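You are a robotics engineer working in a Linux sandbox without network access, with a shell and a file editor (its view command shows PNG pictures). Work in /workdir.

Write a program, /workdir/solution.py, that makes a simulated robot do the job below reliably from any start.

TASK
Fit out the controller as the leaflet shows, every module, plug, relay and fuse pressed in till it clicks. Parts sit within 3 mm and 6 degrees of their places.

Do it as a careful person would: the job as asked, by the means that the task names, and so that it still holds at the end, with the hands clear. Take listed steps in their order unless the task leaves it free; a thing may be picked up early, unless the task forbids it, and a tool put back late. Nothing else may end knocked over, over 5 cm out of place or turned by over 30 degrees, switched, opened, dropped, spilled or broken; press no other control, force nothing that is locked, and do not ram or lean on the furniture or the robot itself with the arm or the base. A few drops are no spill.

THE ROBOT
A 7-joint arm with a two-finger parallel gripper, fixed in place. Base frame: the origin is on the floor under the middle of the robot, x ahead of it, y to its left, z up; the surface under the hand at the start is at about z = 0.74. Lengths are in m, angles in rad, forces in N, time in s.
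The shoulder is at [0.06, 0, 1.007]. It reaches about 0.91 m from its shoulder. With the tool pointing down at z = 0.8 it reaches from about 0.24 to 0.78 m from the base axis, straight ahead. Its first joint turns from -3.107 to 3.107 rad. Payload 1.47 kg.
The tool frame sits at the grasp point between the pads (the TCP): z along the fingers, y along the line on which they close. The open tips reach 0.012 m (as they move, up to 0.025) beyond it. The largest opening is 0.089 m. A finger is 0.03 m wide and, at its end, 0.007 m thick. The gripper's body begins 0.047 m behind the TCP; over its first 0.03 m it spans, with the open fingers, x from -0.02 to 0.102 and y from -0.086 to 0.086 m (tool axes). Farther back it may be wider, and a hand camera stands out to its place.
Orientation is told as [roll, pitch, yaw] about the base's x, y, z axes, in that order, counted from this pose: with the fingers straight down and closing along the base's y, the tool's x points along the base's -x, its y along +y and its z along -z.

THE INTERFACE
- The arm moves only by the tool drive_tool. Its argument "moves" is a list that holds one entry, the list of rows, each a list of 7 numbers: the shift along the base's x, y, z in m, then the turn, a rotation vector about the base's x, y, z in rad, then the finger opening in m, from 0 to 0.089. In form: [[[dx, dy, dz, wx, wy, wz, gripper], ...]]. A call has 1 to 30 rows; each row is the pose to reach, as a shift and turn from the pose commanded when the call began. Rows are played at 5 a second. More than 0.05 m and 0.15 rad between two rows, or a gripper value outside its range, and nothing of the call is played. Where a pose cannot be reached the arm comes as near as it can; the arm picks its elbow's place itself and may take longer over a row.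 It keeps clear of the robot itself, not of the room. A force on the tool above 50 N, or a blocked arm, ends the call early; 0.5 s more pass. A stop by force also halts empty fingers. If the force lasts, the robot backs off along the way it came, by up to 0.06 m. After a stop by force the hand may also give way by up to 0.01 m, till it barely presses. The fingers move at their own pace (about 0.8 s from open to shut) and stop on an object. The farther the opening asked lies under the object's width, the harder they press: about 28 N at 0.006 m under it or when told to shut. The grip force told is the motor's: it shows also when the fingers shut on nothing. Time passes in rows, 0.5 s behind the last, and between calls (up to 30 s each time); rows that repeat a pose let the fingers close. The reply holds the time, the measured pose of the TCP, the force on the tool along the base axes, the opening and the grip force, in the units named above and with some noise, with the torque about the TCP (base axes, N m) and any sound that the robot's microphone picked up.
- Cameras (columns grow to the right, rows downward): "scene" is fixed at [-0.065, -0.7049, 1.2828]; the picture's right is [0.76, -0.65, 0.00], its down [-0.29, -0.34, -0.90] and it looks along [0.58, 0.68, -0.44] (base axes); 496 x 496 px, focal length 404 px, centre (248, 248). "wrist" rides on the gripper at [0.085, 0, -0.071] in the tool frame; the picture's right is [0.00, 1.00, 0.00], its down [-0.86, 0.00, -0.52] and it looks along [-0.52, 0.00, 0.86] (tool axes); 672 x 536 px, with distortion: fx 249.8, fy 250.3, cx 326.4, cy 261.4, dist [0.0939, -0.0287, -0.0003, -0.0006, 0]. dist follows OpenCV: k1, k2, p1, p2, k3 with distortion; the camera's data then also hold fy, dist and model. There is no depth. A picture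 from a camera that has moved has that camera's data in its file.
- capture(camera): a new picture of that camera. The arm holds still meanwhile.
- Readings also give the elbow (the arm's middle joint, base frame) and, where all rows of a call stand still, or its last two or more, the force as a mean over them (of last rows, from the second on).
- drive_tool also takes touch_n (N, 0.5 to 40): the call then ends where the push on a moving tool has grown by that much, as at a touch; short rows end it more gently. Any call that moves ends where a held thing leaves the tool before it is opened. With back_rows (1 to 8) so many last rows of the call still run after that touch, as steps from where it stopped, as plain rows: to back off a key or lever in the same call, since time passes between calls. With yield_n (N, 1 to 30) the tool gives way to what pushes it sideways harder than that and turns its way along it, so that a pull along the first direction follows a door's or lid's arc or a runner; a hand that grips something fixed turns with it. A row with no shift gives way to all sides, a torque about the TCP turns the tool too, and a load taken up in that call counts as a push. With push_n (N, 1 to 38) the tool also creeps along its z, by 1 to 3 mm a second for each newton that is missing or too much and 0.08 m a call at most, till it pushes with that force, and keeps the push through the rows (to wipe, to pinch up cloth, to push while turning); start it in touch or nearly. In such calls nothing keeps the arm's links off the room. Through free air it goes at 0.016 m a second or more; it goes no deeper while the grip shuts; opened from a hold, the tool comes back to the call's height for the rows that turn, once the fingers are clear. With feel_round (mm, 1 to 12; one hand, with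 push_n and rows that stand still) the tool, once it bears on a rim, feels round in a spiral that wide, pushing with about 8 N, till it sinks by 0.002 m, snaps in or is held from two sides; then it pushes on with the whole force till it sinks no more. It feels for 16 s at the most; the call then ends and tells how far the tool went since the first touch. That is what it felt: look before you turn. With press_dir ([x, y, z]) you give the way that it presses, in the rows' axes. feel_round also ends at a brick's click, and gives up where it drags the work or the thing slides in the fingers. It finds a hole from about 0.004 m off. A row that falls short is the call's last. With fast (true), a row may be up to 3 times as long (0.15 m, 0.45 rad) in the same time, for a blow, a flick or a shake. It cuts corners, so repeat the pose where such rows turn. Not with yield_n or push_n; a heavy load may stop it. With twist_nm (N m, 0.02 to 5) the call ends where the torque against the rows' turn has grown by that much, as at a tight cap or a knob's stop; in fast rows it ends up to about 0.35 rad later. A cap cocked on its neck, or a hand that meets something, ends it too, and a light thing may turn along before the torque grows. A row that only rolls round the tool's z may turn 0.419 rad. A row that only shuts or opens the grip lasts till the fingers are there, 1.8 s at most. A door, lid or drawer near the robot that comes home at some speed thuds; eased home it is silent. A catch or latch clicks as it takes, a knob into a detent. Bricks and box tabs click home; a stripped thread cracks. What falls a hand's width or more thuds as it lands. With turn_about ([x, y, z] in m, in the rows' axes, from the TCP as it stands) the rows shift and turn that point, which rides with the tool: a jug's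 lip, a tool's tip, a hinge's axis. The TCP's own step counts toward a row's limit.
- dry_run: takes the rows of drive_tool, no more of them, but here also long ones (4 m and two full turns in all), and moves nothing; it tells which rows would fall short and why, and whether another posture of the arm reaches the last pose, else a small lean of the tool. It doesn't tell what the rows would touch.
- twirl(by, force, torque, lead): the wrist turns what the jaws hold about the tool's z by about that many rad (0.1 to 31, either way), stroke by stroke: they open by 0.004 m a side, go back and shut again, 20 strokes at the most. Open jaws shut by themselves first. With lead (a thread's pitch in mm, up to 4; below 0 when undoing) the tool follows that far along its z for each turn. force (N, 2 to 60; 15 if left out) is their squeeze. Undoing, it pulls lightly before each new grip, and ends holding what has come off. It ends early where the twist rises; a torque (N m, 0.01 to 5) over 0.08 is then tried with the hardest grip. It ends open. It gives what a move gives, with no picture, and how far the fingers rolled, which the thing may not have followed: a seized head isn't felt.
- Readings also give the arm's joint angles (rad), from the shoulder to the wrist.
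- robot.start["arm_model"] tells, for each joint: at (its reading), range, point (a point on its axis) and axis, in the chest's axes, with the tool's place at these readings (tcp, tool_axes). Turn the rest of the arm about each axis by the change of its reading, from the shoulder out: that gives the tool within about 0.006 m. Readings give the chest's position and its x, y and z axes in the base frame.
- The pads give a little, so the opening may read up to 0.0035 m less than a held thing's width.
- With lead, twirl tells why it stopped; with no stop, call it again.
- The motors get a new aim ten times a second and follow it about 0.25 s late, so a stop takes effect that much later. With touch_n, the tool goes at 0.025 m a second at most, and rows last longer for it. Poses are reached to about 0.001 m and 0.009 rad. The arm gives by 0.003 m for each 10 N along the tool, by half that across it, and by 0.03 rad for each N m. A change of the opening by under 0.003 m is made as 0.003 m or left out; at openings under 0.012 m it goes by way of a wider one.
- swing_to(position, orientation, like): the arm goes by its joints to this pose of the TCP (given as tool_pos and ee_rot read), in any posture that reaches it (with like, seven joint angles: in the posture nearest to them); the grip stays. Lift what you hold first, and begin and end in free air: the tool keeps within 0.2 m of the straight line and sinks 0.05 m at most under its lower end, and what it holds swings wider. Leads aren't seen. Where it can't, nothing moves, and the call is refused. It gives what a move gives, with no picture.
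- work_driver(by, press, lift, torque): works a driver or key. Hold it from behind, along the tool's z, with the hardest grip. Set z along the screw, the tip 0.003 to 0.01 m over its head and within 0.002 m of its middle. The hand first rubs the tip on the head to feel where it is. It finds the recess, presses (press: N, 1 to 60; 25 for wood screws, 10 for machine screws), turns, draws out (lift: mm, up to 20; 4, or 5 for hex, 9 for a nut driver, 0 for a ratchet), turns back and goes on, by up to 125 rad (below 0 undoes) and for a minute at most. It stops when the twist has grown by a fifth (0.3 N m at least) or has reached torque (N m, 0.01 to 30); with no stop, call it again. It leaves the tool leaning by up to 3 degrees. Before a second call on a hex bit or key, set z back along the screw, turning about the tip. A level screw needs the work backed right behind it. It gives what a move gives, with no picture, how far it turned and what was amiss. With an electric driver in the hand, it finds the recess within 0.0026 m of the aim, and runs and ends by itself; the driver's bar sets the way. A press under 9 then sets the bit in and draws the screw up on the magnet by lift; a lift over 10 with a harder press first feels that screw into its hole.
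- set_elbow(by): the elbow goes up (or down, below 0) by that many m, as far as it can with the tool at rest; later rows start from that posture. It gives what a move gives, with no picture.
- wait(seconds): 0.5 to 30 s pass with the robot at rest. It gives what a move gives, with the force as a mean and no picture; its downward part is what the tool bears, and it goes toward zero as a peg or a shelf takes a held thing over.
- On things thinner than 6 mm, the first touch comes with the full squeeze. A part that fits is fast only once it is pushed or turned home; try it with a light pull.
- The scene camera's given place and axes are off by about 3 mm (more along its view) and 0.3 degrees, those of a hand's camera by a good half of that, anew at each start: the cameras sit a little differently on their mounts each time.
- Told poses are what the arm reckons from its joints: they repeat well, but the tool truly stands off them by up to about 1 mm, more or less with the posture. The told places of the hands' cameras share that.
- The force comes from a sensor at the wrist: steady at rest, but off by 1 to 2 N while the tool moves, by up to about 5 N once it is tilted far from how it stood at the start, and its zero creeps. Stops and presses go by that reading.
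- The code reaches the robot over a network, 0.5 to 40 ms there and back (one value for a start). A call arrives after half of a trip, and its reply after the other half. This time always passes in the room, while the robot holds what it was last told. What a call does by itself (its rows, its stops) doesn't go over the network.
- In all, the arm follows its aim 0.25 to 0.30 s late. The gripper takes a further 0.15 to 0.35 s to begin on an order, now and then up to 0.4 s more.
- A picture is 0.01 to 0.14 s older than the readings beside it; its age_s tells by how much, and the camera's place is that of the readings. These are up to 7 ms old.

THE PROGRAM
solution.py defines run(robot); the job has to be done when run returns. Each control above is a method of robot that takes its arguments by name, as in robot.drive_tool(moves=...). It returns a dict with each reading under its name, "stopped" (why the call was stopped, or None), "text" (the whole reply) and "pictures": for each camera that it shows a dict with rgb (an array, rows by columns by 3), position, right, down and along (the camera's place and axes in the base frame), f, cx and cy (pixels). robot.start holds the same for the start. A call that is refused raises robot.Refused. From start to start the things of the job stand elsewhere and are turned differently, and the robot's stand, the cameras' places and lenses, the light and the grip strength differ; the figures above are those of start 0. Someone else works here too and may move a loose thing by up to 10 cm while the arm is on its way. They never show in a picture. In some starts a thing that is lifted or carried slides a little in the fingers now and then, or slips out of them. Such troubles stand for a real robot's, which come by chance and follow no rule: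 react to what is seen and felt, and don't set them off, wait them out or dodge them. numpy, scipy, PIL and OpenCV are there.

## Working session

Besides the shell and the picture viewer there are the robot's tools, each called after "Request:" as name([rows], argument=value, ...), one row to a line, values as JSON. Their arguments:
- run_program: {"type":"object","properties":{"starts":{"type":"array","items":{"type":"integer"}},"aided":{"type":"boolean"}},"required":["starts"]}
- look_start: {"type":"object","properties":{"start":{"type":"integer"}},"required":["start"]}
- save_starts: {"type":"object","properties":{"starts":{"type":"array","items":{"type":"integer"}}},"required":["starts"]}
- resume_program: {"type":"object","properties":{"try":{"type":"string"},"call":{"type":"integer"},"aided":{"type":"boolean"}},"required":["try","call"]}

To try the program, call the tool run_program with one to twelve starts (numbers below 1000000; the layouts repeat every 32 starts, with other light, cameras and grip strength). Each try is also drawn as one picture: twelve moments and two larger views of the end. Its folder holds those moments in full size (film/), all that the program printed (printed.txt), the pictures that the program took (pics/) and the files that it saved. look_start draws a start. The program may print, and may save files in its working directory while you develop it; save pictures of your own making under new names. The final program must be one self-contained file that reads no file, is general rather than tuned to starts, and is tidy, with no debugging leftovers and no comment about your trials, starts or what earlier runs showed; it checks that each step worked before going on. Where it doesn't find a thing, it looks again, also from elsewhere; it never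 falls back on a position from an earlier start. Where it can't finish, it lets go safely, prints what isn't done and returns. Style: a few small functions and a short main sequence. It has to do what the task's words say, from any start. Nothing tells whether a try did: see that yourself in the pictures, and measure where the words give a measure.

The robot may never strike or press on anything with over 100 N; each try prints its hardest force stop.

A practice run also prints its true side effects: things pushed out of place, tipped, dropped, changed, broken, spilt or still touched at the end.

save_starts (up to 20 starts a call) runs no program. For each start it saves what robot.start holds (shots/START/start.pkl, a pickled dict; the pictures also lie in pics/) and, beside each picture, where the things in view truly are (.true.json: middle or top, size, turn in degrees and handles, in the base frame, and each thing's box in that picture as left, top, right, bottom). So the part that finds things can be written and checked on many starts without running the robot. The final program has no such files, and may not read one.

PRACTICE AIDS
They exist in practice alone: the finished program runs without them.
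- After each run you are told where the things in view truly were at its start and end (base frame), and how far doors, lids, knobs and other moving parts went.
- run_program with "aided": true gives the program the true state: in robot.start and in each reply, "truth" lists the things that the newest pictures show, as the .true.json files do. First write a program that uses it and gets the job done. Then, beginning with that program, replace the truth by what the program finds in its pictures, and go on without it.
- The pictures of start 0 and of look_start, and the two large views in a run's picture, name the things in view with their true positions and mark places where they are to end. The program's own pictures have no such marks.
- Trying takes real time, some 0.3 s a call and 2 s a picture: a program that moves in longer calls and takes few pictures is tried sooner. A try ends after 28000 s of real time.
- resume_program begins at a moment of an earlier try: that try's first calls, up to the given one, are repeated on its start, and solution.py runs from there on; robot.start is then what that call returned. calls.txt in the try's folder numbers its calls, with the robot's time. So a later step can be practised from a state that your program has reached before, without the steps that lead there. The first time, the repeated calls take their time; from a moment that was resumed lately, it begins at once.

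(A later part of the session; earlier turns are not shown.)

```bash
cd /workdir && cat src/20_arm.py src/30_vision.py
```

```text
# ---------------------------------------------------------------- the hand and the arm

OPEN = 0.089
LEVEL = np.diag([-1.0, 1.0, -1.0])
CAMERA = np.array([0.085, 0.0, -0.071])
SHOULDER = np.array([0.06, 0.0, 1.007])
REACH = 0.638


def attitude(yaw, pitch):
    """Tool axes with the camera ahead along yaw and the fingers leaning ahead by pitch."""
    return Rotation.from_euler("ZY", [yaw, -pitch]).as_matrix() @ np.diag([1.0, -1.0, -1.0])


def tip_length(gap):
    """How far the fingertips reach beyond the TCP; they swing on links."""
    return np.sqrt(0.055 ** 2 - (gap / 2 - 0.009) ** 2) - 0.030


def finger_boxes(gap):
    y, tip = gap / 2 / MM, tip_length(gap) / MM
    pieces = [(15.5, 7, tip - 42, tip), (9.5, 13.5, tip - 45, tip - 12),
              (16, 18, tip - 58, tip - 40), (12, 32, tip - 72, tip - 55)]
    return [span((-x, side * y, top), (x, side * (y + thick), end))
            for x, thick, top, end in pieces for side in (-1, 1)]


def palm_boxes(gap):
    y = gap / 2 / MM + 44
    return [span((-8, -y, -85), (8, y, -52)), span((-22, -52, -80), (22, 52, -47)),
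            span((-38, -52, -160), (38, 52, -80))]


def hand_boxes(gap):
    return finger_boxes(gap) + palm_boxes(gap) + [
        span((-61, -25, -120), (-30, 25, -69)), span((-48, -48, -290), (48, 48, -160)),
        span((72, -20, -102), (116, 20, -57)), span((72, -20, -60), (103, 20, -47)),
        span((35, -11, -128), (83, 11, -82))]


def stretch(tools):
    """The distance from the shoulder to the wrist; the arm is straight at 0.649."""
    flange = tools[..., :3, 3] - 0.247 * tools[..., :3, 2] - SHOULDER
    along = (flange * tools[..., :3, 2]).sum(-1)
    return np.hypot(along, np.sqrt((flange ** 2).sum(-1) - along ** 2) - 0.076)


def twist(tools):
    """How far the hand is turned from having its camera on the far side."""
    bearing = heading(tools[..., :3, 3] - 0.247 * tools[..., :3, 2] - SHOULDER)
    return wrapped(bearing - heading(tools[..., :3, 1]) - np.pi / 2)


class Kinematics:
    """The arm's joints, as told at the start."""

    def __init__(self, start):
        model, chest = start["arm_model"], np.array(start["chest position"])
        self.at, self.range = np.array(model["at"]), np.array(model["range"])
        self.points, self.axes = np.array(model["point"]) + chest, unit(np.array(model["axis"]))
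        self.tool = pose(np.array(model["tcp"]) + chest,
                         Rotation.from_matrix(np.transpose(model["tool_axes"])).as_matrix())

    def forward(self, joints):
        """The tool's pose and its Jacobian."""
        spins = turn(self.axes * (joints - self.at)[:, None])
        links = pose(self.points - (spins @ self.points[..., None])[..., 0], spins)
        frames = np.array(list(itertools.accumulate(links, np.matmul)))
        tool = frames[-1] @ self.tool
        axes = (frames[:, :3, :3] @ self.axes[..., None])[..., 0]
        levers = tool[:3, 3] - apply(frames, self.points[:, None])[:, 0]
        return tool, np.vstack([np.cross(axes, levers).T, axes.T])

    def solve(self, goal, joints=None):
        """Joints for a tool pose, near those given or else with the elbow up; None if there are none."""
        if stretch(goal) > REACH + 0.005:
            return None
        if joints is None:
            bearing = heading(goal[:3, 3] - 0.247 * goal[:3, 2] - SHOULDER)
            joints = np.array([bearing, 0.2, 0, 1.6, 0, 1.2, twist(goal)])
        ease = np.array([1, 1, 0.3, 1, 0.6, 1, 1])
        for _ in range(60):
            tool, jacobian = self.forward(joints)
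            error = np.r_[goal[:3, 3] - tool[:3, 3], turn_between(tool, goal)]
            if np.abs(error).max() < 3e-4:
                inside = (joints > self.range[:, 0] + 0.15) & (joints < self.range[:, 1] - 0.15)
                return joints if inside.all() else None
            jacobian = jacobian * ease
            step = ease * (jacobian.T @ np.linalg.solve(jacobian @ jacobian.T + 1e-4 * np.eye(6), error))
            joints = joints + step * min(1, 0.3 / np.abs(step).max())
        return None

    def sweep(self, first, last):
        """The tool's poses along a swing between two sets of joints."""
        count = int(np.abs(last - first)[:6].max() / 0.025 + abs(last - first)[6] / 0.1) + 2
        return np.array([self.forward(joints)[0] for joints in np.linspace(first, last, count)])


class Arm:
    """Moves the tool to poses of the base frame and keeps the newest readings."""

    def __init__(self, robot):
        self.robot, self.kinematics = robot, Kinematics(robot.start)
        self.opening, self.snaps = min(OPEN, robot.start["finger_gap"]), 0
        self.note(robot.start)
        self.aim = self.tool

    def note(self, reply):
        self.tool = pose(reply["tool_pos"], Rotation.from_euler("xyz", reply["ee_rot"]).as_matrix() @ LEVEL)
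        self.joints, self.force = np.array(reply["joint angles"]), np.array(reply["force"])
        self.gap, self.stopped = reply["finger_gap"], reply["stopped"]
        self.snaps += any(line.startswith("heard") and ("snap" in line or "click" in line)
                          for line in reply["text"].splitlines())

    def play(self, rows, **options):
        rows = [[float(value) for value in row] + [self.opening] for row in rows]
        self.note(self.robot.drive_tool(moves=[rows], **options))

    def settle(self, goal):
        distance, angle = apart(self.tool, goal)
        arrived = distance < 0.003 and angle < 0.03 and not self.stopped
        self.aim = goal if arrived else self.tool
        return arrived

    def drive(self, goal, **options):
        """Go straight to a pose; tell whether the tool got there."""
        way = np.r_[goal[:3, 3] - self.tool[:3, 3], turn_between(self.aim, goal)]
        count = int(max(length(way[:3]) / 0.03, length(way[3:]) / 0.12)) + 1
        self.play([way * k / count for k in range(1, count + 1)] + [way], **options)
        return self.settle(goal)

    def swing(self, goal, joints):
        """Go to a pose by the joints; tell whether the tool got there."""
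        angles = Rotation.from_matrix(goal[:3, :3] @ LEVEL).as_euler("xyz")
        try:
            self.note(self.robot.swing_to(position=goal[:3, 3].tolist(), orientation=angles.tolist(),
                                          like=joints.tolist()))
        except self.robot.Refused:
            return False
        return self.settle(goal)

    def set_fingers(self, opening):
        self.opening = float(np.clip(opening, 0, OPEN))
        self.play([np.zeros(6)])

    def rest(self):
        self.note(self.robot.wait(seconds=0.5))

    def push(self, goal, limit):
        """Push down to a pose in small steps, giving way sideways, until something snaps; then ease off."""
        self.rest()
        snaps, idle, stalls = self.snaps, self.force, 0
        self.drive(raised(goal, -2 * MM), touch_n=3)
        commanded = self.tool[:3, 3]
        for _ in range(30):
            force = self.force - idle
            stalls += force[2] > limit
            if self.snaps > snaps or stalls > 2 or self.tool[2, 3] < goal[2, 3] - 4 * MM:
                break
            step = np.r_[np.clip(0.4 * force[:2], -2, 2), -2 * (force[2] <= limit)] * MM
            self.play([np.r_[step, 0, 0, 0]] * 3)
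            commanded = self.tool[:3, 3] if self.stopped else commanded + step
            if self.stopped:
                break
        self.play([np.r_[self.tool[:3, 3] - commanded, 0, 0, 0] * share for share in (0.5, 1, 1)])
        self.aim = self.tool
        return self.snaps > snaps


# ---------------------------------------------------------------- pictures

TABLE_TINT = np.array([1.045, 1.0, 0.9], np.float32)
HUES = {"red": (3, 11, 0.35), "orange": (20, 10, 0.42), "brown": (18, 12, 0.3), "yellow": (45, 11, 0.4),
        "green": (128, 30, 0.28), "teal": (178, 18, 0.28), "blue": (219, 15, 0.35), "purple": (268, 22, 0.28),
        "pink": (340, 14, 0.25)}


def ramp(values, low, high):
    return np.clip((values - low) / (high - low), 0, 1)


def blur(image, sigma):
    return cv2.GaussianBlur(image, (0, 0), sigma)


def sample(image, pixels):
    """The image's values at pixel positions, 0 outside it."""
    flat = pixels.reshape(-1, 2).astype(np.float32)
    padded = np.resize(flat, (len(flat) // 1024 + 1, 1024, 2))
    values = cv2.remap(image, padded, None, cv2.INTER_LINEAR)
    return values.reshape((-1,) + image.shape[2:])[:len(flat)].reshape(pixels.shape[:-1] + image.shape[2:])


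def told_pose(picture):
    axes = Rotation.from_matrix(np.transpose([picture["right"], picture["down"], picture["along"]]))
    return pose(picture["position"], axes.as_matrix())


class Eye:
    """The wrist camera: how it sits on its mount, and the table's colour in its pictures."""

    def __init__(self, picture, tool):
        self.lens = np.array([[picture["f"], 0, picture["cx"]], [0, picture["fy"], picture["cy"]], [0, 0, 1]])
        self.distortion, self.shape = np.array(picture["dist"], float), picture["rgb"].shape[:2]
        self.coarse = grid(np.arange(0.5, self.shape[0], 2), np.arange(0.5, self.shape[1], 2))[:, ::-1]
        plane = cv2.undistortPoints(self.coarse[:, None].copy(), self.lens, self.distortion)[:, 0]
        self.rays = unit(np.c_[plane, np.ones(len(plane))])
        self.to_tool, self.mount, self.table = inverse(told_pose(picture)) @ tool, pose(), None

    def project(self, points):
        """Pixels of points given in the camera's frame."""
        depth = np.maximum(points[..., 2], 1e-3)
        x, y = points[..., 0] / depth, points[..., 1] / depth
        k1, k2, p1, p2, k3 = self.distortion
        r2 = np.minimum(x * x + y * y, 3.0)
        gain = 1 + r2 * (k1 + r2 * (k2 + r2 * k3)) + 2 * (p1 * y + p2 * x) * (r2 < 3)
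        return np.stack([self.lens[0, 0] * (x * gain + p2 * r2) + self.lens[0, 2],
                         self.lens[1, 1] * (y * gain + p1 * r2) + self.lens[1, 2]], -1)

    def spread(self, coarse):
        """A picture-sized map from values on the coarse rays."""
        return cv2.resize(coarse.astype(np.float32).reshape(self.shape[0] // 2, -1), self.shape[::-1])


class View:
    """One picture, with the maps that are drawn from it."""

    def __init__(self, eye, picture, gap):
        self.eye, self.image, self.colours = eye, picture["rgb"].astype(np.float32), {}
        self.told = told_pose(picture)
        self.tool = self.told @ eye.to_tool
        self.hand = placed(self.tool, finger_boxes(gap) + palm_boxes(gap))

    @property
    def camera(self):
        return self.told @ self.eye.mount

    def project(self, points):
        return self.eye.project(apply(inverse(self.camera), points))

    def covered(self, boxes, margin=0.002):
        """The pixels on which any of these boxes show."""
        far = apply(self.camera, self.eye.rays)
        return self.eye.spread(hidden(self.camera[:3, 3], far, [Box(b.pose, b.half + margin) for b in boxes]))

    @cached_property
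    def open(self):
        """The pixels that the hand leaves free."""
        return 1 - self.covered(self.hand)

    @cached_property
    def on_table(self):
        rays = self.eye.rays @ self.camera[:3, :3].T
        hits = self.camera[:3, 3] + rays * (TABLE - self.camera[2, 3]) / np.minimum(rays[:, 2:], -1e-3)
        return self.eye.spread((np.abs(hits[:, 0] - 0.62) < 0.39) & (np.abs(hits[:, 1] + 0.01) < 0.61))

    @cached_property
    def tones(self):
        """Hue, saturation, brightness against the table nearby, and how much bluer than the table."""
        image = blur(self.image, 0.8) / self.eye.table
        logs = np.log(image + 0.04)
        blueness = logs[..., 2] - (logs[..., 0] + logs[..., 1]) / 2
        bare = (np.abs(blueness) < 0.06) * (np.abs(logs[..., 0] - logs[..., 1]) < 0.05) * self.open * self.on_table
        total, count = (blur(cv2.resize(m, None, fx=1 / 8, fy=1 / 8, interpolation=cv2.INTER_AREA), 6)
                        for m in (bare * image[..., 1], bare))
        light = cv2.resize((total + 0.008) / (count + 0.01), self.eye.shape[::-1])
        hue, saturation, value = cv2.split(cv2.cvtColor(image * TABLE_TINT, cv2.COLOR_RGB2HSV))
        return hue, saturation, value / light, blueness

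    def colour(self, name):
        """For each pixel, from -1 to 1, how surely it has that colour."""
        if name not in self.colours:
            self.colours[name] = (colour_evidence(name, *self.tones) * self.open).astype(np.float32)
        return self.colours[name]

    @cached_property
    def gold(self):
        """How much each pixel looks like a thin, warm stripe."""
        image = self.image / self.eye.table * TABLE_TINT
        warmth = np.sqrt(np.maximum(image[..., :2].mean(-1) - image[..., 2], 0) + 0.02)
        return cv2.morphologyEx(warmth, cv2.MORPH_TOPHAT, np.ones((17, 17))) * self.open

    @cached_property
    def slopes(self):
        """The picture's structure tensor, scaled so that faint and strong edges weigh much alike."""
        image = blur(np.sqrt(self.image + 4), 0.7)
        dx, dy = (cv2.Sobel(image, cv2.CV_32F, *order, scale=1 / 8) for order in ((1, 0), (0, 1)))
        tensor = np.stack([(dx * dx).sum(-1), 2 * (dx * dy).sum(-1), (dy * dy).sum(-1)], -1)
        strength = np.sqrt(tensor[..., 0] + tensor[..., 2])
        peak = blur(cv2.dilate(strength, np.ones((5, 5))), 1.2)
        tensor /= (peak + 2 * np.median(strength) + 0.12)[..., None] ** 2
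        return np.dstack([tensor, np.ones_like(peak)])


def colour_evidence(name, hue, saturation, value, blueness):
    neutral = ramp(blueness, 0.04, 0.09) * ramp(saturation, 0.32, 0.22)
    if name == "white":
        bright = blur(cv2.dilate(value, np.ones((3, 3))), 1)
        return neutral * (1 + ramp(bright, 0.5, 0.9)) - 1
    if name == "paper":
        return 2 * ramp(np.abs(blueness), 0.03, 0.08) - 1
    if name == "print":
        pale = np.log(value * (1 - saturation) + 0.05)
        return 1.5 * blur(ramp(cv2.morphologyEx(pale, cv2.MORPH_TOPHAT, np.ones((9, 9))), 0.15, 0.4), 2) - 0.2
    if name == "grey":
        against = np.maximum(ramp(saturation, 0.25, 0.4), ramp(value, 0.7, 0.9) * (1 - neutral))
        return neutral * ramp(value, 1.1, 0.9) * ramp(value, 0.3, 0.55) - against
    if name == "black":
        return 2 * ramp(value, 0.6, 0.35) * ramp(saturation * value, 0.16, 0.09) - 1
    if name == "amber":
        tinted = ramp(saturation, 0.25, 0.4) * ramp(np.abs(hue - 38), 28, 18)
        return 0.5 * np.maximum(tinted, 0.5 * ramp(value, 0.7, 0.4)) - 0.5 * ramp(value, 0.75, 0.95) * (1 - tinted)
    middle, width, least = HUES[name]
    match = ramp(np.abs((hue - middle + 180) % 360 - 180), width + 3, width - 3)
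    match *= ramp(saturation, least - 0.08, least + 0.08)
    if name in ("orange", "brown"):
        match *= ramp(value, 0.3, 0.6) if name == "orange" else ramp(value, 1.1, 0.8)
    return (match - (1 - match) * (1 - 0.7 * neutral)) * ramp(value, 0.08, 0.25)
```

```bash
cd /workdir && cat src/35_fit.py src/40_plan.py
```

```text
# ---------------------------------------------------------------- fitting poses to pictures

FACES = [turn(np.array(vector) * np.pi / 2) for vector in
         [(0, 0, 0), (1, 0, 0), (-1, 0, 0), (0, 1, 0), (0, -1, 0), (2, 0, 0)]]
NEUTRAL = ("white", "grey", "black", "amber")


def skin_points(kind):
    """Points spread over a part's faces, their normals scaled by their share, and their colours."""
    step, points, normals = np.sqrt(kind.size @ np.roll(kind.size, 1)) / 10, [], []
    for axis, side in itertools.product(range(3), (-1, 1)):
        counts = np.maximum(np.round(kind.size / step), 1)
        ticks = [(np.arange(n) + 0.5) / n - 0.5 for n in counts]
        ticks[axis] = [side / 2]
        face = grid(*ticks) * kind.size
        points.append(face)
        normals.append(np.tile(np.eye(3)[axis] * side / kind.size[axis] / len(face), (len(face), 1)))
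    points, normals = np.vstack(points), np.vstack(normals)
    colours = np.full(len(points), kind.colour, object)
    for colour, box in kind.marks:
        colours[outside(points, box) < 0.05 * MM] = colour
    return points, normals * 4 / np.abs(normals).sum(), colours


def edge_points(kind):
    """Points on the edges of a part and of its marks, with tangents and the normals of the faces that meet."""
    step, rows = kind.size.sum() / 30, []
    for k, box in enumerate([Box(pose(), kind.size / 2 - 0.3 * MM)] + [box for _, box in kind.marks]):
        for axis, first, second in itertools.product(range(3), (-1, 1), (-1, 1)):
            along, one, two = np.eye(3)[axis], np.eye(3)[axis - 1] * first, np.eye(3)[axis - 2] * second
            count = round(2 * box.half[axis] / step / (1 if k == 0 else 1.5))
            for share in (np.arange(count) + 0.5) / count * 2 - 1:
                point = box.pose[:3, 3] + (along * share + one + two) * box.half
                excess = np.abs(point) - kind.size / 2
                host = np.sign(point) * (excess == excess.max())
                if k == 0 or excess.max() > 0.05 * MM:
                    rows.append((point, along, one, two) if k == 0 else (point, along, unit(host), unit(host)))
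    return np.transpose(rows, (1, 0, 2))


def facing(local, points, normals):
    """How squarely faces turn to the camera, for each pose of a part in the camera's frame."""
    eyes = -(local[:, None, :3, 3] @ local[:, :3, :3])[:, 0]
    return (eyes @ normals.T - (points * normals).sum(1)) / length(eyes)[:, None]


def colour_votes(kind, frames, view, maps):
    """For each pose, how far the colours agree with it, and how much of the part could be seen."""
    local, votes = inverse(view.camera) @ frames, np.zeros((len(frames), 2))
    for colour, image in maps.items():
        points, normals = (values[kind.skin[2] == colour] for values in kind.skin[:2])
        weights = np.maximum(facing(local, points, normals), 0)
        votes += (weights[:, None] @ sample(image, view.eye.project(apply(local, points))))[:, 0]
    return votes


def edge_votes(kind, frames, view, blockers):
    """For each pose, how well the picture's edges lie on the part's, and how many could be seen."""
    free = ~hidden(view.camera[:3, 3], apply(frames[0], kind.outline[0]), blockers)
    points, tangents, ones, twos = kind.outline[:, free]
    local = inverse(view.camera) @ frames
    squarely = np.maximum(facing(local, points, ones), facing(local, points, twos))
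    weights = ramp(squarely, 0.15, 0.35) / (0.4 * len(free))
    expected = np.where((ones == twos).all(1), 0.25, 0.5)
    moments = np.cross(local[:, :3, 3:], local[:, :3, :3], axis=1)
    x, y = np.swapaxes(local[:, :2, :3] @ np.cross(points, tangents).T + moments[:, :2] @ tangents.T, 0, 1)
    xx, xy, yy, inside = np.moveaxis(sample(view.slopes, view.eye.project(apply(local, points))), -1, 0)
    strength = np.sqrt(np.abs(xx * x * x + xy * x * y + yy * y * y) / (x * x + y * y + 1e-12))
    return np.stack([(weights * (2 * strength - expected * inside)).sum(1), (weights * inside).sum(1)], -1)


def climb(score, frame, spread, count=100, rounds=8, stiffness=0.0):
    """The best pose near a frame, by breeding trials within a spread of shifts and turns in its axes."""
    steps = RANDOM.normal(size=(count, 6)) * (np.arange(count) > 0)[:, None]
    for _ in range(rounds):
        frames = frame @ pose(steps[:, :3] * spread[:3], turn(steps[:, 3:] * spread[3:]))
        values = score(frames) - stiffness * (steps ** 2 * (spread > 0)).sum(1)
        order = np.argsort(-values)[:count // 7]
        a, b, c = steps[order[RANDOM.integers(len(order), size=(3, count - len(order)))]]
        mixed = a + (b - c) * RANDOM.uniform(0.1, 0.8, (len(a), 1)) * RANDOM.uniform(0.5, 1.5, a.shape)
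        steps = np.vstack([steps[order], mixed])
    return values[order[0]], frames[order[0]]


def freedom(axis, shift, spin):
    """The spread of a part that is flat against something across one of its axes."""
    held = np.eye(3)[axis]
    return np.r_[shift * (1 - held), spin * held]


def resting(kind, spot, axes):
    """The pose of a part that lies on the table at a spot with those axes."""
    corners = np.vstack([apply(box.pose, grid(*np.outer(box.half, (-1, 1)))) for box in kind.bulk])
    return pose((spot[0], spot[1], TABLE - (corners @ axes[2]).min()), axes)


class Match:
    """Tells how well poses of a part agree with some pictures, given what else stands there."""

    def __init__(self, kind, views, parts, board=(), leaflet=()):
        self.kind, self.views, self.solids = kind, views, list(parts) + list(board) + list(leaflet)
        self.parts, self.board, self.leaflet, self.cache = parts, board, leaflet, {}

    def maps(self, view):
        """For each of the part's colours, the evidence that nothing else explains, and where there is any."""
        if view not in self.cache:
            free = view.open * (1 - view.covered(self.parts, MM))
            own = view.on_table * (1 - view.covered(self.leaflet))
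            plain = own * (1 - 0.8 * view.covered(self.board[:2], 5 * MM))
            self.cache[view] = {
                name: np.dstack([np.minimum(view.colour(name), plain if name in NEUTRAL else own) * free, free])
                for name in set(self.kind.skin[2]) - {None}}
        return self.cache[view]

    def focus(self, spot, most=4):
        """Keep to the pictures that show a spot best."""
        worth = [sample(view.open, view.project(spot + grid(*[(-0.015, 0.015)] * 3))).mean() ** 2
                 / length(view.camera[:3, 3] - spot) for view in self.views]
        self.used = [self.views[k] for k in np.argsort(worth)[::-1][:most] if worth[k] > 0.1]

    def colours(self, frames):
        return sum((colour_votes(self.kind, frames, view, self.maps(view)) for view in self.used), np.zeros((len(frames), 2)))

    def edges(self, frames):
        return sum((edge_votes(self.kind, frames, view, view.hand + self.solids) for view in self.used), np.zeros((len(frames), 2)))

    def both(self, frames):
        return (self.colours(frames) + self.edges(frames))[:, 0]

    def quality(self, frame):
        """From 0 to about 1: how well a pose fits by its colours and by its edges."""
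        return np.array([votes[0, 0] / (votes[0, 1] + 0.1)
                         for votes in (self.colours(frame[None]), self.edges(frame[None]))])

    def worth(self, frame):
        return np.sqrt(np.prod(np.maximum(self.quality(frame), 0)))

    def refine(self, frame):
        """The best pose close to one at which the part is thought to lie."""
        axis = np.abs(frame[2, :3]).argmax()
        spread = freedom(axis, 0.002, 0.06) + np.eye(6)[axis] * 0.4 * MM
        if abs(frame[2, axis]) < 0.999:
            spread = np.repeat([0.0015, 0.04], 3)
        frame = climb(self.both, frame, spread, 84, 8, 0.004)[1]
        return climb(lambda frames: self.edges(frames)[:, 0], frame, spread / 3, 56, 6, 0.004)[1]


def likely_spots(match, region):
    """The places in a region at which the pictures show most of a part's colours."""
    kind, pixels = match.kind, [view.project(region) for view in match.views]
    for name in ("white", "amber", "black") if kind is RELAY else (kind.colour,):
        evidence, count = sum(sample(blur(np.maximum(match.maps(view)[name], -0.3), 220 * kind.size.min()), at)
                              for view, at in zip(match.views, pixels)).T
        votes = evidence / (count + 1) - (region[:, 2] - TABLE)
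        for _ in range(4):
            spot = region[votes.argmax()]
            if votes.max() > 0:
                yield spot
            votes[length((region - spot)[:, :2]) < 0.6 * kind.size.max() + 0.005] = -9


def lying_at(match, spot):
    """The best of the ways in which a part could lie on the table near a spot: (value, pose)."""
    kind, rough = match.kind, []
    for face in FACES:
        spread = freedom(np.abs(face[2]).argmax(), 0.2 * kind.size.max(), 2.0)
        rough.append(climb(lambda frames: match.colours(frames)[:, 0], resting(kind, spot, face), spread, 140, 6))
    best, fine = max(value for value, _ in rough), []
    for value, frame in rough:
        if value > max(best - 0.25 * abs(best), 0):
            for twin in (frame, pose(frame[:3, 3], turn(UP * np.pi) @ frame[:3, :3]))[:1 + (kind.keyed or abs(frame[2, 2]) < 0.5)]:
                value, twin = climb(match.both, twin, freedom(np.abs(twin[2, :3]).argmax(), 0.0015, 0.08), 56, 6)
                fine.append((value + 0.03 * abs(value) * (twin[2, 2] > 0.5), twin))
    return max(fine or rough, key=lambda entry: entry[0])


def leaning_at(match, spot):
    """The best pose of a part that may lean or lie on other things near a spot: (value, pose)."""
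    kind = match.kind
    spread = np.r_[[0.25 * kind.size.max()] * 3, [0.6] * 3]
    rough = [climb(lambda frames: match.colours(frames)[:, 0], pose(spot, turn(UP * yaw) @ face), spread, 210, 12)
             for face in FACES for yaw in (0, np.pi / 2)]
    fine = [climb(match.both, frame @ pose(axes=turn(half)), np.r_[[0.0015] * 3, [0.07] * 3], 84, 10)
            for _, frame in sorted(rough, key=lambda entry: -entry[0])[:3] for half in np.eye(4, 3) * np.pi]
    return max(fine, key=lambda entry: entry[0])


def find_part(match, region):
    """How well and at what pose the pictures best show a part in a region."""
    found = [(0, None, None)]
    for spot in likely_spots(match, region):
        match.focus(spot)
        frame = lying_at(match, spot)[1]
        found.append((match.worth(frame), frame, spot))
        if found[-1][0] > 0.48:
            return found[-1][:2]
    for _, _, spot in sorted(found[1:], key=lambda entry: -entry[0])[:2]:
        match.focus(spot)
        frame = leaning_at(match, spot)[1]
        found.append((match.worth(frame) - 0.1, frame, spot))
    return max(found, key=lambda entry: entry[0])[:2]


def follow_slide(kind, held, axis, before, now):
    """The pose in the hand at which a part looks as it did in an earlier picture, and how alike it looks."""
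    frame = before.tool @ held
    points = np.clip(RANDOM.uniform(-0.62, 0.62, (6000, 3)), -0.5, 0.5) * kind.size
    points = points[~hidden(before.camera[:3, 3], apply(frame, points * 1.01), before.hand + placed(frame, kind.bulk))]
    looks = sample(before.slopes, before.project(apply(frame, points)))
    points, looks = points[looks[:, 3] == 1], looks[looks[:, 3] == 1, :3] * (1, 0.5, 1)

    def likeness(frames):
        seen = sample(now.slopes, now.project(apply(now.tool @ frames, points)))[..., :3] * (1, 0.5, 1)
        return 2 * (seen * looks).sum((1, 2)) / ((seen ** 2).sum((1, 2)) + (looks ** 2).sum())

    return max((climb(likeness, held, freedom(axis, shift, spin) + np.eye(6)[axis] * 0.15 * MM, count, 10, 0.003)
                for shift, spin, count in ((0.0005, 0.01, 42), (0.002, 0.02, 140), (0.004, 0.06, 210))),
               key=lambda entry: entry[0])


def find_board(view):
    """The pose at which the board's rows of contacts lie best on the picture's, and how well they do."""
    rows = np.vstack([row[[0, len(row) // 2, -1]] for row in CONTACTS])
    points = np.stack([rows + (0, side, 0) for side in (0, -0.012, 0.012)])

    def score(frames, image):
        on, left, right = np.moveaxis(sample(image, view.project(apply(frames[:, None], points))), 1, 0)
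        return np.tanh((on - np.maximum(left, right)) / 0.1).mean(1)

    x, y, yaw = grid(np.arange(0.45, 0.85, 0.012), np.arange(-0.2, 0.2, 0.005), np.arange(-8, 9) * 0.05).T
    frames = pose(np.c_[x, y, np.full(len(x), TABLE)], turn(np.outer(yaw, UP)))
    soft, sharp = blur(view.gold, 3), blur(view.gold, 1.5)
    values = np.concatenate([score(batch, soft) for batch in np.array_split(frames, 20)])
    return max((climb(lambda frames: score(frames, sharp), frame, freedom(2, 0.004, 0.02))
                for frame in frames[np.argsort(-values)[:5]]), key=lambda entry: entry[0])


def sight_contacts(view, board):
    """For each row of contacts that a picture shows in full: its middle on the board, and its pixel."""
    blockers, step = view.hand + placed(board, BOARD[2:]), 0.2 * MM
    for row in CONTACTS:
        middle, reach = row.mean(0), row[-1, 0] - row[:, 0].mean() + 4 * MM
        ends = apply(board, row[[0, -1]] + grid((-MM, MM), (-5 * MM, 5 * MM), [0])[:, None]).reshape(-1, 3)
        if hidden(view.camera[:3, 3], ends, blockers).any() or sample(view.open, view.project(ends)).min() < 1:
            continue
        along, across = np.arange(-reach - 7 * MM, reach + 7 * MM, step), np.arange(-70, 71) * step
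        patch = sample(view.gold, view.project(apply(board, middle + grid(along, across, [0]))))
        stripes = np.outer(np.abs(along[:, None] + middle[0] - row[:, 0]).min(1) < MM, np.abs(across) < 4.5 * MM)
        scores = cv2.matchTemplate(patch.reshape(stripes.shape), blur(stripes.astype(np.float32), 3)[35:-35, 35:-35],
                                   cv2.TM_CCOEFF_NORMED)
        if scores.max() > 0.65 and length(view.camera[:3, 3] - ends[0]) < 0.26:
            shift = (np.array(np.unravel_index(scores.argmax(), scores.shape)) - 35) * step
            yield middle, view.project(apply(board, (middle + np.r_[shift, 0])[None]))[0]


def calibrate(eye, views, board):
    """Fit the board's pose and the camera's mount together to the contacts. Returns the board's pose."""
    sightings = [(view, *sighting) for view in views for sighting in sight_contacts(view, board)]
    if len(sightings) < 12:
        raise Trouble("the board's contacts are not seen well")
    doubt = np.array([10, 10, 0.5, 30, 2, 2, 2, 4, 4, 4]) * MM

    def misfit(unknowns):
        change = unknowns * doubt
        eye.mount, frame = pose(change[4:7], turn(change[7:])), board @ pose(change[:3], turn(UP * change[3]))
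        errors = [view.project(apply(frame, point[None]))[0] - pixel for view, point, pixel in sightings]
        return np.r_[np.ravel(errors) / 0.4, unknowns], frame

    best = least_squares(lambda unknowns: misfit(unknowns)[0], np.zeros(10), loss="cauchy", f_scale=2)
    return misfit(best.x)[1]


def find_leaflet(views, board):
    """The pose of the leaflet's foot at which its rim parts paper from table best, and how well it does."""
    rim = np.vstack([grid([0], np.linspace(-0.2, 0.2, 24), [0]), grid([0], (-0.21, 0.21), np.linspace(0.01, 0.1, 8))])
    inward = np.where(rim[:, 2:] == 0, UP, -np.sign(rim) * (0, 1, 0))
    masks = [view.open * (1 - view.covered(placed(board, BOARD))) for view in views]
    maps = [np.dstack([view.colour("paper") * mask, mask]) for view, mask in zip(views, masks)]

    def contrast(frames, step):
        points = apply((frames @ LEAN)[:, None], np.stack([rim + inward * step, rim - inward * step]))
        seen = np.array([sample(image, view.project(points)) for view, image in zip(views, maps)])
        inner, outer = seen[:, :, 0], seen[:, :, 1]
        return (inner[..., 0] * outer[..., 1] - outer[..., 0] * inner[..., 1]).sum((0, 2)) / (2 * len(rim))

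    offsets = grid(np.arange(0.07, 0.26, 0.01), np.arange(-0.2, 0.2, 0.01), [0], np.arange(-3, 4) * 0.07)
    frames = board @ pose(offsets[:, :3], turn(offsets[:, 3:] * UP))
    frame = frames[np.argmax(contrast(frames, 0.012))]
    for step in (0.006, 0.003):
        value, frame = climb(lambda frames: contrast(frames, step), frame, freedom(2, step, 4 * step))
    return value, frame
# ---------------------------------------------------------------- planning

Grips = namedtuple("Grips", "tools costs offsets")
Move = namedtuple("Move", "grip axis goal")
PLAY = 0.0045
MARGIN = 0.014


def gripping_boxes(width):
    """The room that the hand needs to open round a part of that width and to shut on it."""
    return hand_boxes(min(OPEN, width + 2 * PLAY)) + finger_boxes(width)[:2]


def grip_table(kind, axis):
    """Tool poses, in the part's frame, that hold it firmly with the fingers closing along an axis."""
    width = kind.size[axis]
    side, angle, deep, across = grid((-1, 1), np.arange(72) * np.pi / 36,
                                     np.arange(-12, 9, 2) * MM, np.arange(-24, 25, 4) * MM).T
    closing = np.outer(side, np.eye(3)[axis])
    along = np.outer(np.cos(angle), np.eye(3)[axis - 1]) + np.outer(np.sin(angle), np.eye(3)[axis - 2])
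    axes = np.stack([np.cross(closing, along), closing, along], -1)
    tools = pose(along * (deep - tip_length(width))[:, None] + axes[..., 0] * across[:, None], axes)
    pad = apply(tools, grid(np.arange(-13.5, 14, 3), [0], -np.arange(1.5, 36, 3)) * MM + UP * tip_length(width))
    touching = (np.abs(pad) < kind.size / 2 - 0.5 * MM).all(-1)
    area = touching.sum(1) * 9.0
    middle = (pad * touching[..., None]).sum(1) / np.maximum(touching.sum(1), 1)[:, None]
    offsets = np.linalg.norm(middle[:, :2], axis=1)
    costs = -np.log(area + 1) + 60 * offsets + 15 * np.abs(across) + 0.8 * (axis != 1)
    keep = np.flatnonzero((area > 110) & (np.linalg.norm(middle, axis=1) < 0.028))
    keep = keep[clearance(tools[keep], palm_boxes(width), kind.bulk, 0.008) > 0.007]
    if kind.extras:
        keep = keep[clearance(tools[keep], finger_boxes(width + 2 * PLAY), kind.extras, 0.005) > 0.0035]
    return Grips(tools[keep], costs[keep], offsets[keep])


def usable_grips(kind, axis, places, pushing):
    """The grips along an axis that the arm can reach at all places, and their costs."""
    grips, costs, offsets = kind.grips[axis]
    keep = np.flatnonzero(offsets < (0.003 if pushing else 1))
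    for place in places:
        keep = keep[grips[keep, :3, 2] @ place[2, :3] < -0.42]
    grips, costs = grips[keep], costs[keep]
    for place in places:
        tools = place @ grips
        far = np.maximum(stretch(tools), stretch(raised(tools, 0.06)))
        costs = costs + 1.5 * (1 + tools[:, 2, 2]) + 0.15 * twist(tools) ** 2 + 15 * np.maximum(far - 0.62, 0)
        costs[(far > REACH) | (np.abs(twist(tools)) > 2.8)] = np.inf
    order = np.argsort(costs)[:np.isfinite(costs).sum()]
    return grips[order], costs[order]


def best_grip(kind, start, goal, obstacles, kinematics, pushing=False):
    """The best move that takes a part from one pose to another in a single hold, or None."""
    found = []
    for axis in range(3):
        if max(abs(start[2, axis]), abs(goal[2, axis])) > 0.65:
            continue
        grips, costs = usable_grips(kind, axis, (start, goal), pushing)
        hand = gripping_boxes(kind.size[axis])
        for first in range(0, len(grips), 400):
            batch, cost = grips[first:first + 400], costs[first:first + 400]
            for place, height in itertools.product((start, goal), (0, 0.02, 0.045)):
                room = clearance(raised(place @ batch, height), hand, obstacles, 0.005) if len(batch) else cost
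                batch, cost = batch[room > 0.0015], (cost + (height == 0) * 200 * (0.005 - room))[room > 0.0015]
            solved = (k for k in np.argsort(cost)[:6]
                      if all(kinematics.solve(place @ batch[k]) is not None for place in (start, goal)))
            best = next(solved, None)
            if best is not None:
                found.append((cost[best], Move(batch[best], axis, goal)))
                break
    return min(found, key=lambda entry: entry[0])[1] if found else None


def turns_needed(frame):
    """How many quarter turns would stand a part upright."""
    return int(round(np.arccos(np.clip(frame[2, 2], -1, 1)) / (np.pi / 2)))


def free_spots(obstacles):
    """A few places on the table with the most room around them, well within reach."""
    spots = grid(np.arange(0.38, 0.63, 0.02), np.arange(-0.46, 0.47, 0.02), [TABLE + 0.02])
    room = np.min([outside(spots, box) for box in obstacles if box is not ROOM[0]], 0)
    worth = np.minimum(room, 0.12) - 0.2 * np.abs(np.linalg.norm(spots[:, :2], axis=1) - 0.54)
    worth += RANDOM.uniform(0, 0.01, len(spots))
    chosen = []
    for _ in range(4):
        chosen.append(spots[worth.argmax()])
        worth[np.linalg.norm(spots - chosen[-1], axis=1) < 0.12] = -1
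    return chosen


def plan_move(kind, start, seat, obstacles, kinematics):
    """The first move of the shortest series that brings a part to its seat, or None."""
    def first_move(frame, spare):
        if not spare:
            return best_grip(kind, frame, seat, obstacles, kinematics, True) if frame[2, 2] > 0.6 else None
        for k, rest in enumerate(rests):
            if turns_needed(rest) < spare and rest[2, :3] @ frame[2, :3] > -0.5:
                move = best_grip(kind, frame, rest, obstacles, kinematics)
                if move and (k, spare) not in leads_on:
                    leads_on[k, spare] = bool(first_move(rest, spare - 1))
                if move and leads_on[k, spare]:
                    return move
        return None

    move, leads_on = first_move(start, 0), {}
    if move:
        return move
    yaws, spots = sorted(np.arange(-5, 7) * np.pi / 6, key=abs), free_spots(obstacles)
    rests = [resting(kind, spot, turn(UP * (heading(spot) + yaw)) @ face)
             for face in FACES for yaw in yaws for spot in spots]
    rests = [rest for rest in rests if clearance(raised(rest, 0.02)[None], kind.bulk, obstacles)[0] > 0.015]
    return next(filter(None, (first_move(start, spare) for spare in (1, 2, 3))), None)


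def plan_route(arm, goal, riding, obstacles):
    """The lowest way to a goal or to above it: how far to rise first, then (pose, joints) for each swing."""
    kinematics, heights = arm.kinematics, np.array([0, 0.02, 0.04, 0.06, 0.085, 0.11, 0.15, 0.2])

    def stations(frame, like=None):
        poses = pose(np.outer(heights, UP)) @ frame
        free = np.flatnonzero(clearance(poses, riding, obstacles) > MARGIN + 2 * MM)
        solved = [(heights[k], poses[k], kinematics.solve(poses[k], like)) for k in free]
        return [station for station in solved if station[2] is not None]

    def clear(*joints):
        return all(clearance(kinematics.sweep(*leg), riding, obstacles, MARGIN + MM).min() > MARGIN
                   for leg in zip(joints, joints[1:]))

    pairs = sorted(itertools.product(stations(arm.tool, arm.joints), stations(goal)),
                   key=lambda pair: pair[0][0] + pair[1][0])
    for (rise, _, first), (_, end, last) in pairs[:24]:
        if clear(first, last):
            return rise, [(end, last)]
    bearing = (heading(arm.tool[:3, 3]) + heading(goal[:3, 3])) / 2
    for ((rise, _, first), (_, end, last)), radius in itertools.product(pairs, (0.55, 0.42)):
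        via = pose((radius * np.cos(bearing), radius * np.sin(bearing), TABLE + 0.21), attitude(bearing, 0.15))
        middle = kinematics.solve(via)
        if middle is not None and clear(first, middle, last):
            return rise, [(via, middle), (end, last)]
    raise Trouble("there is no clear way")
```

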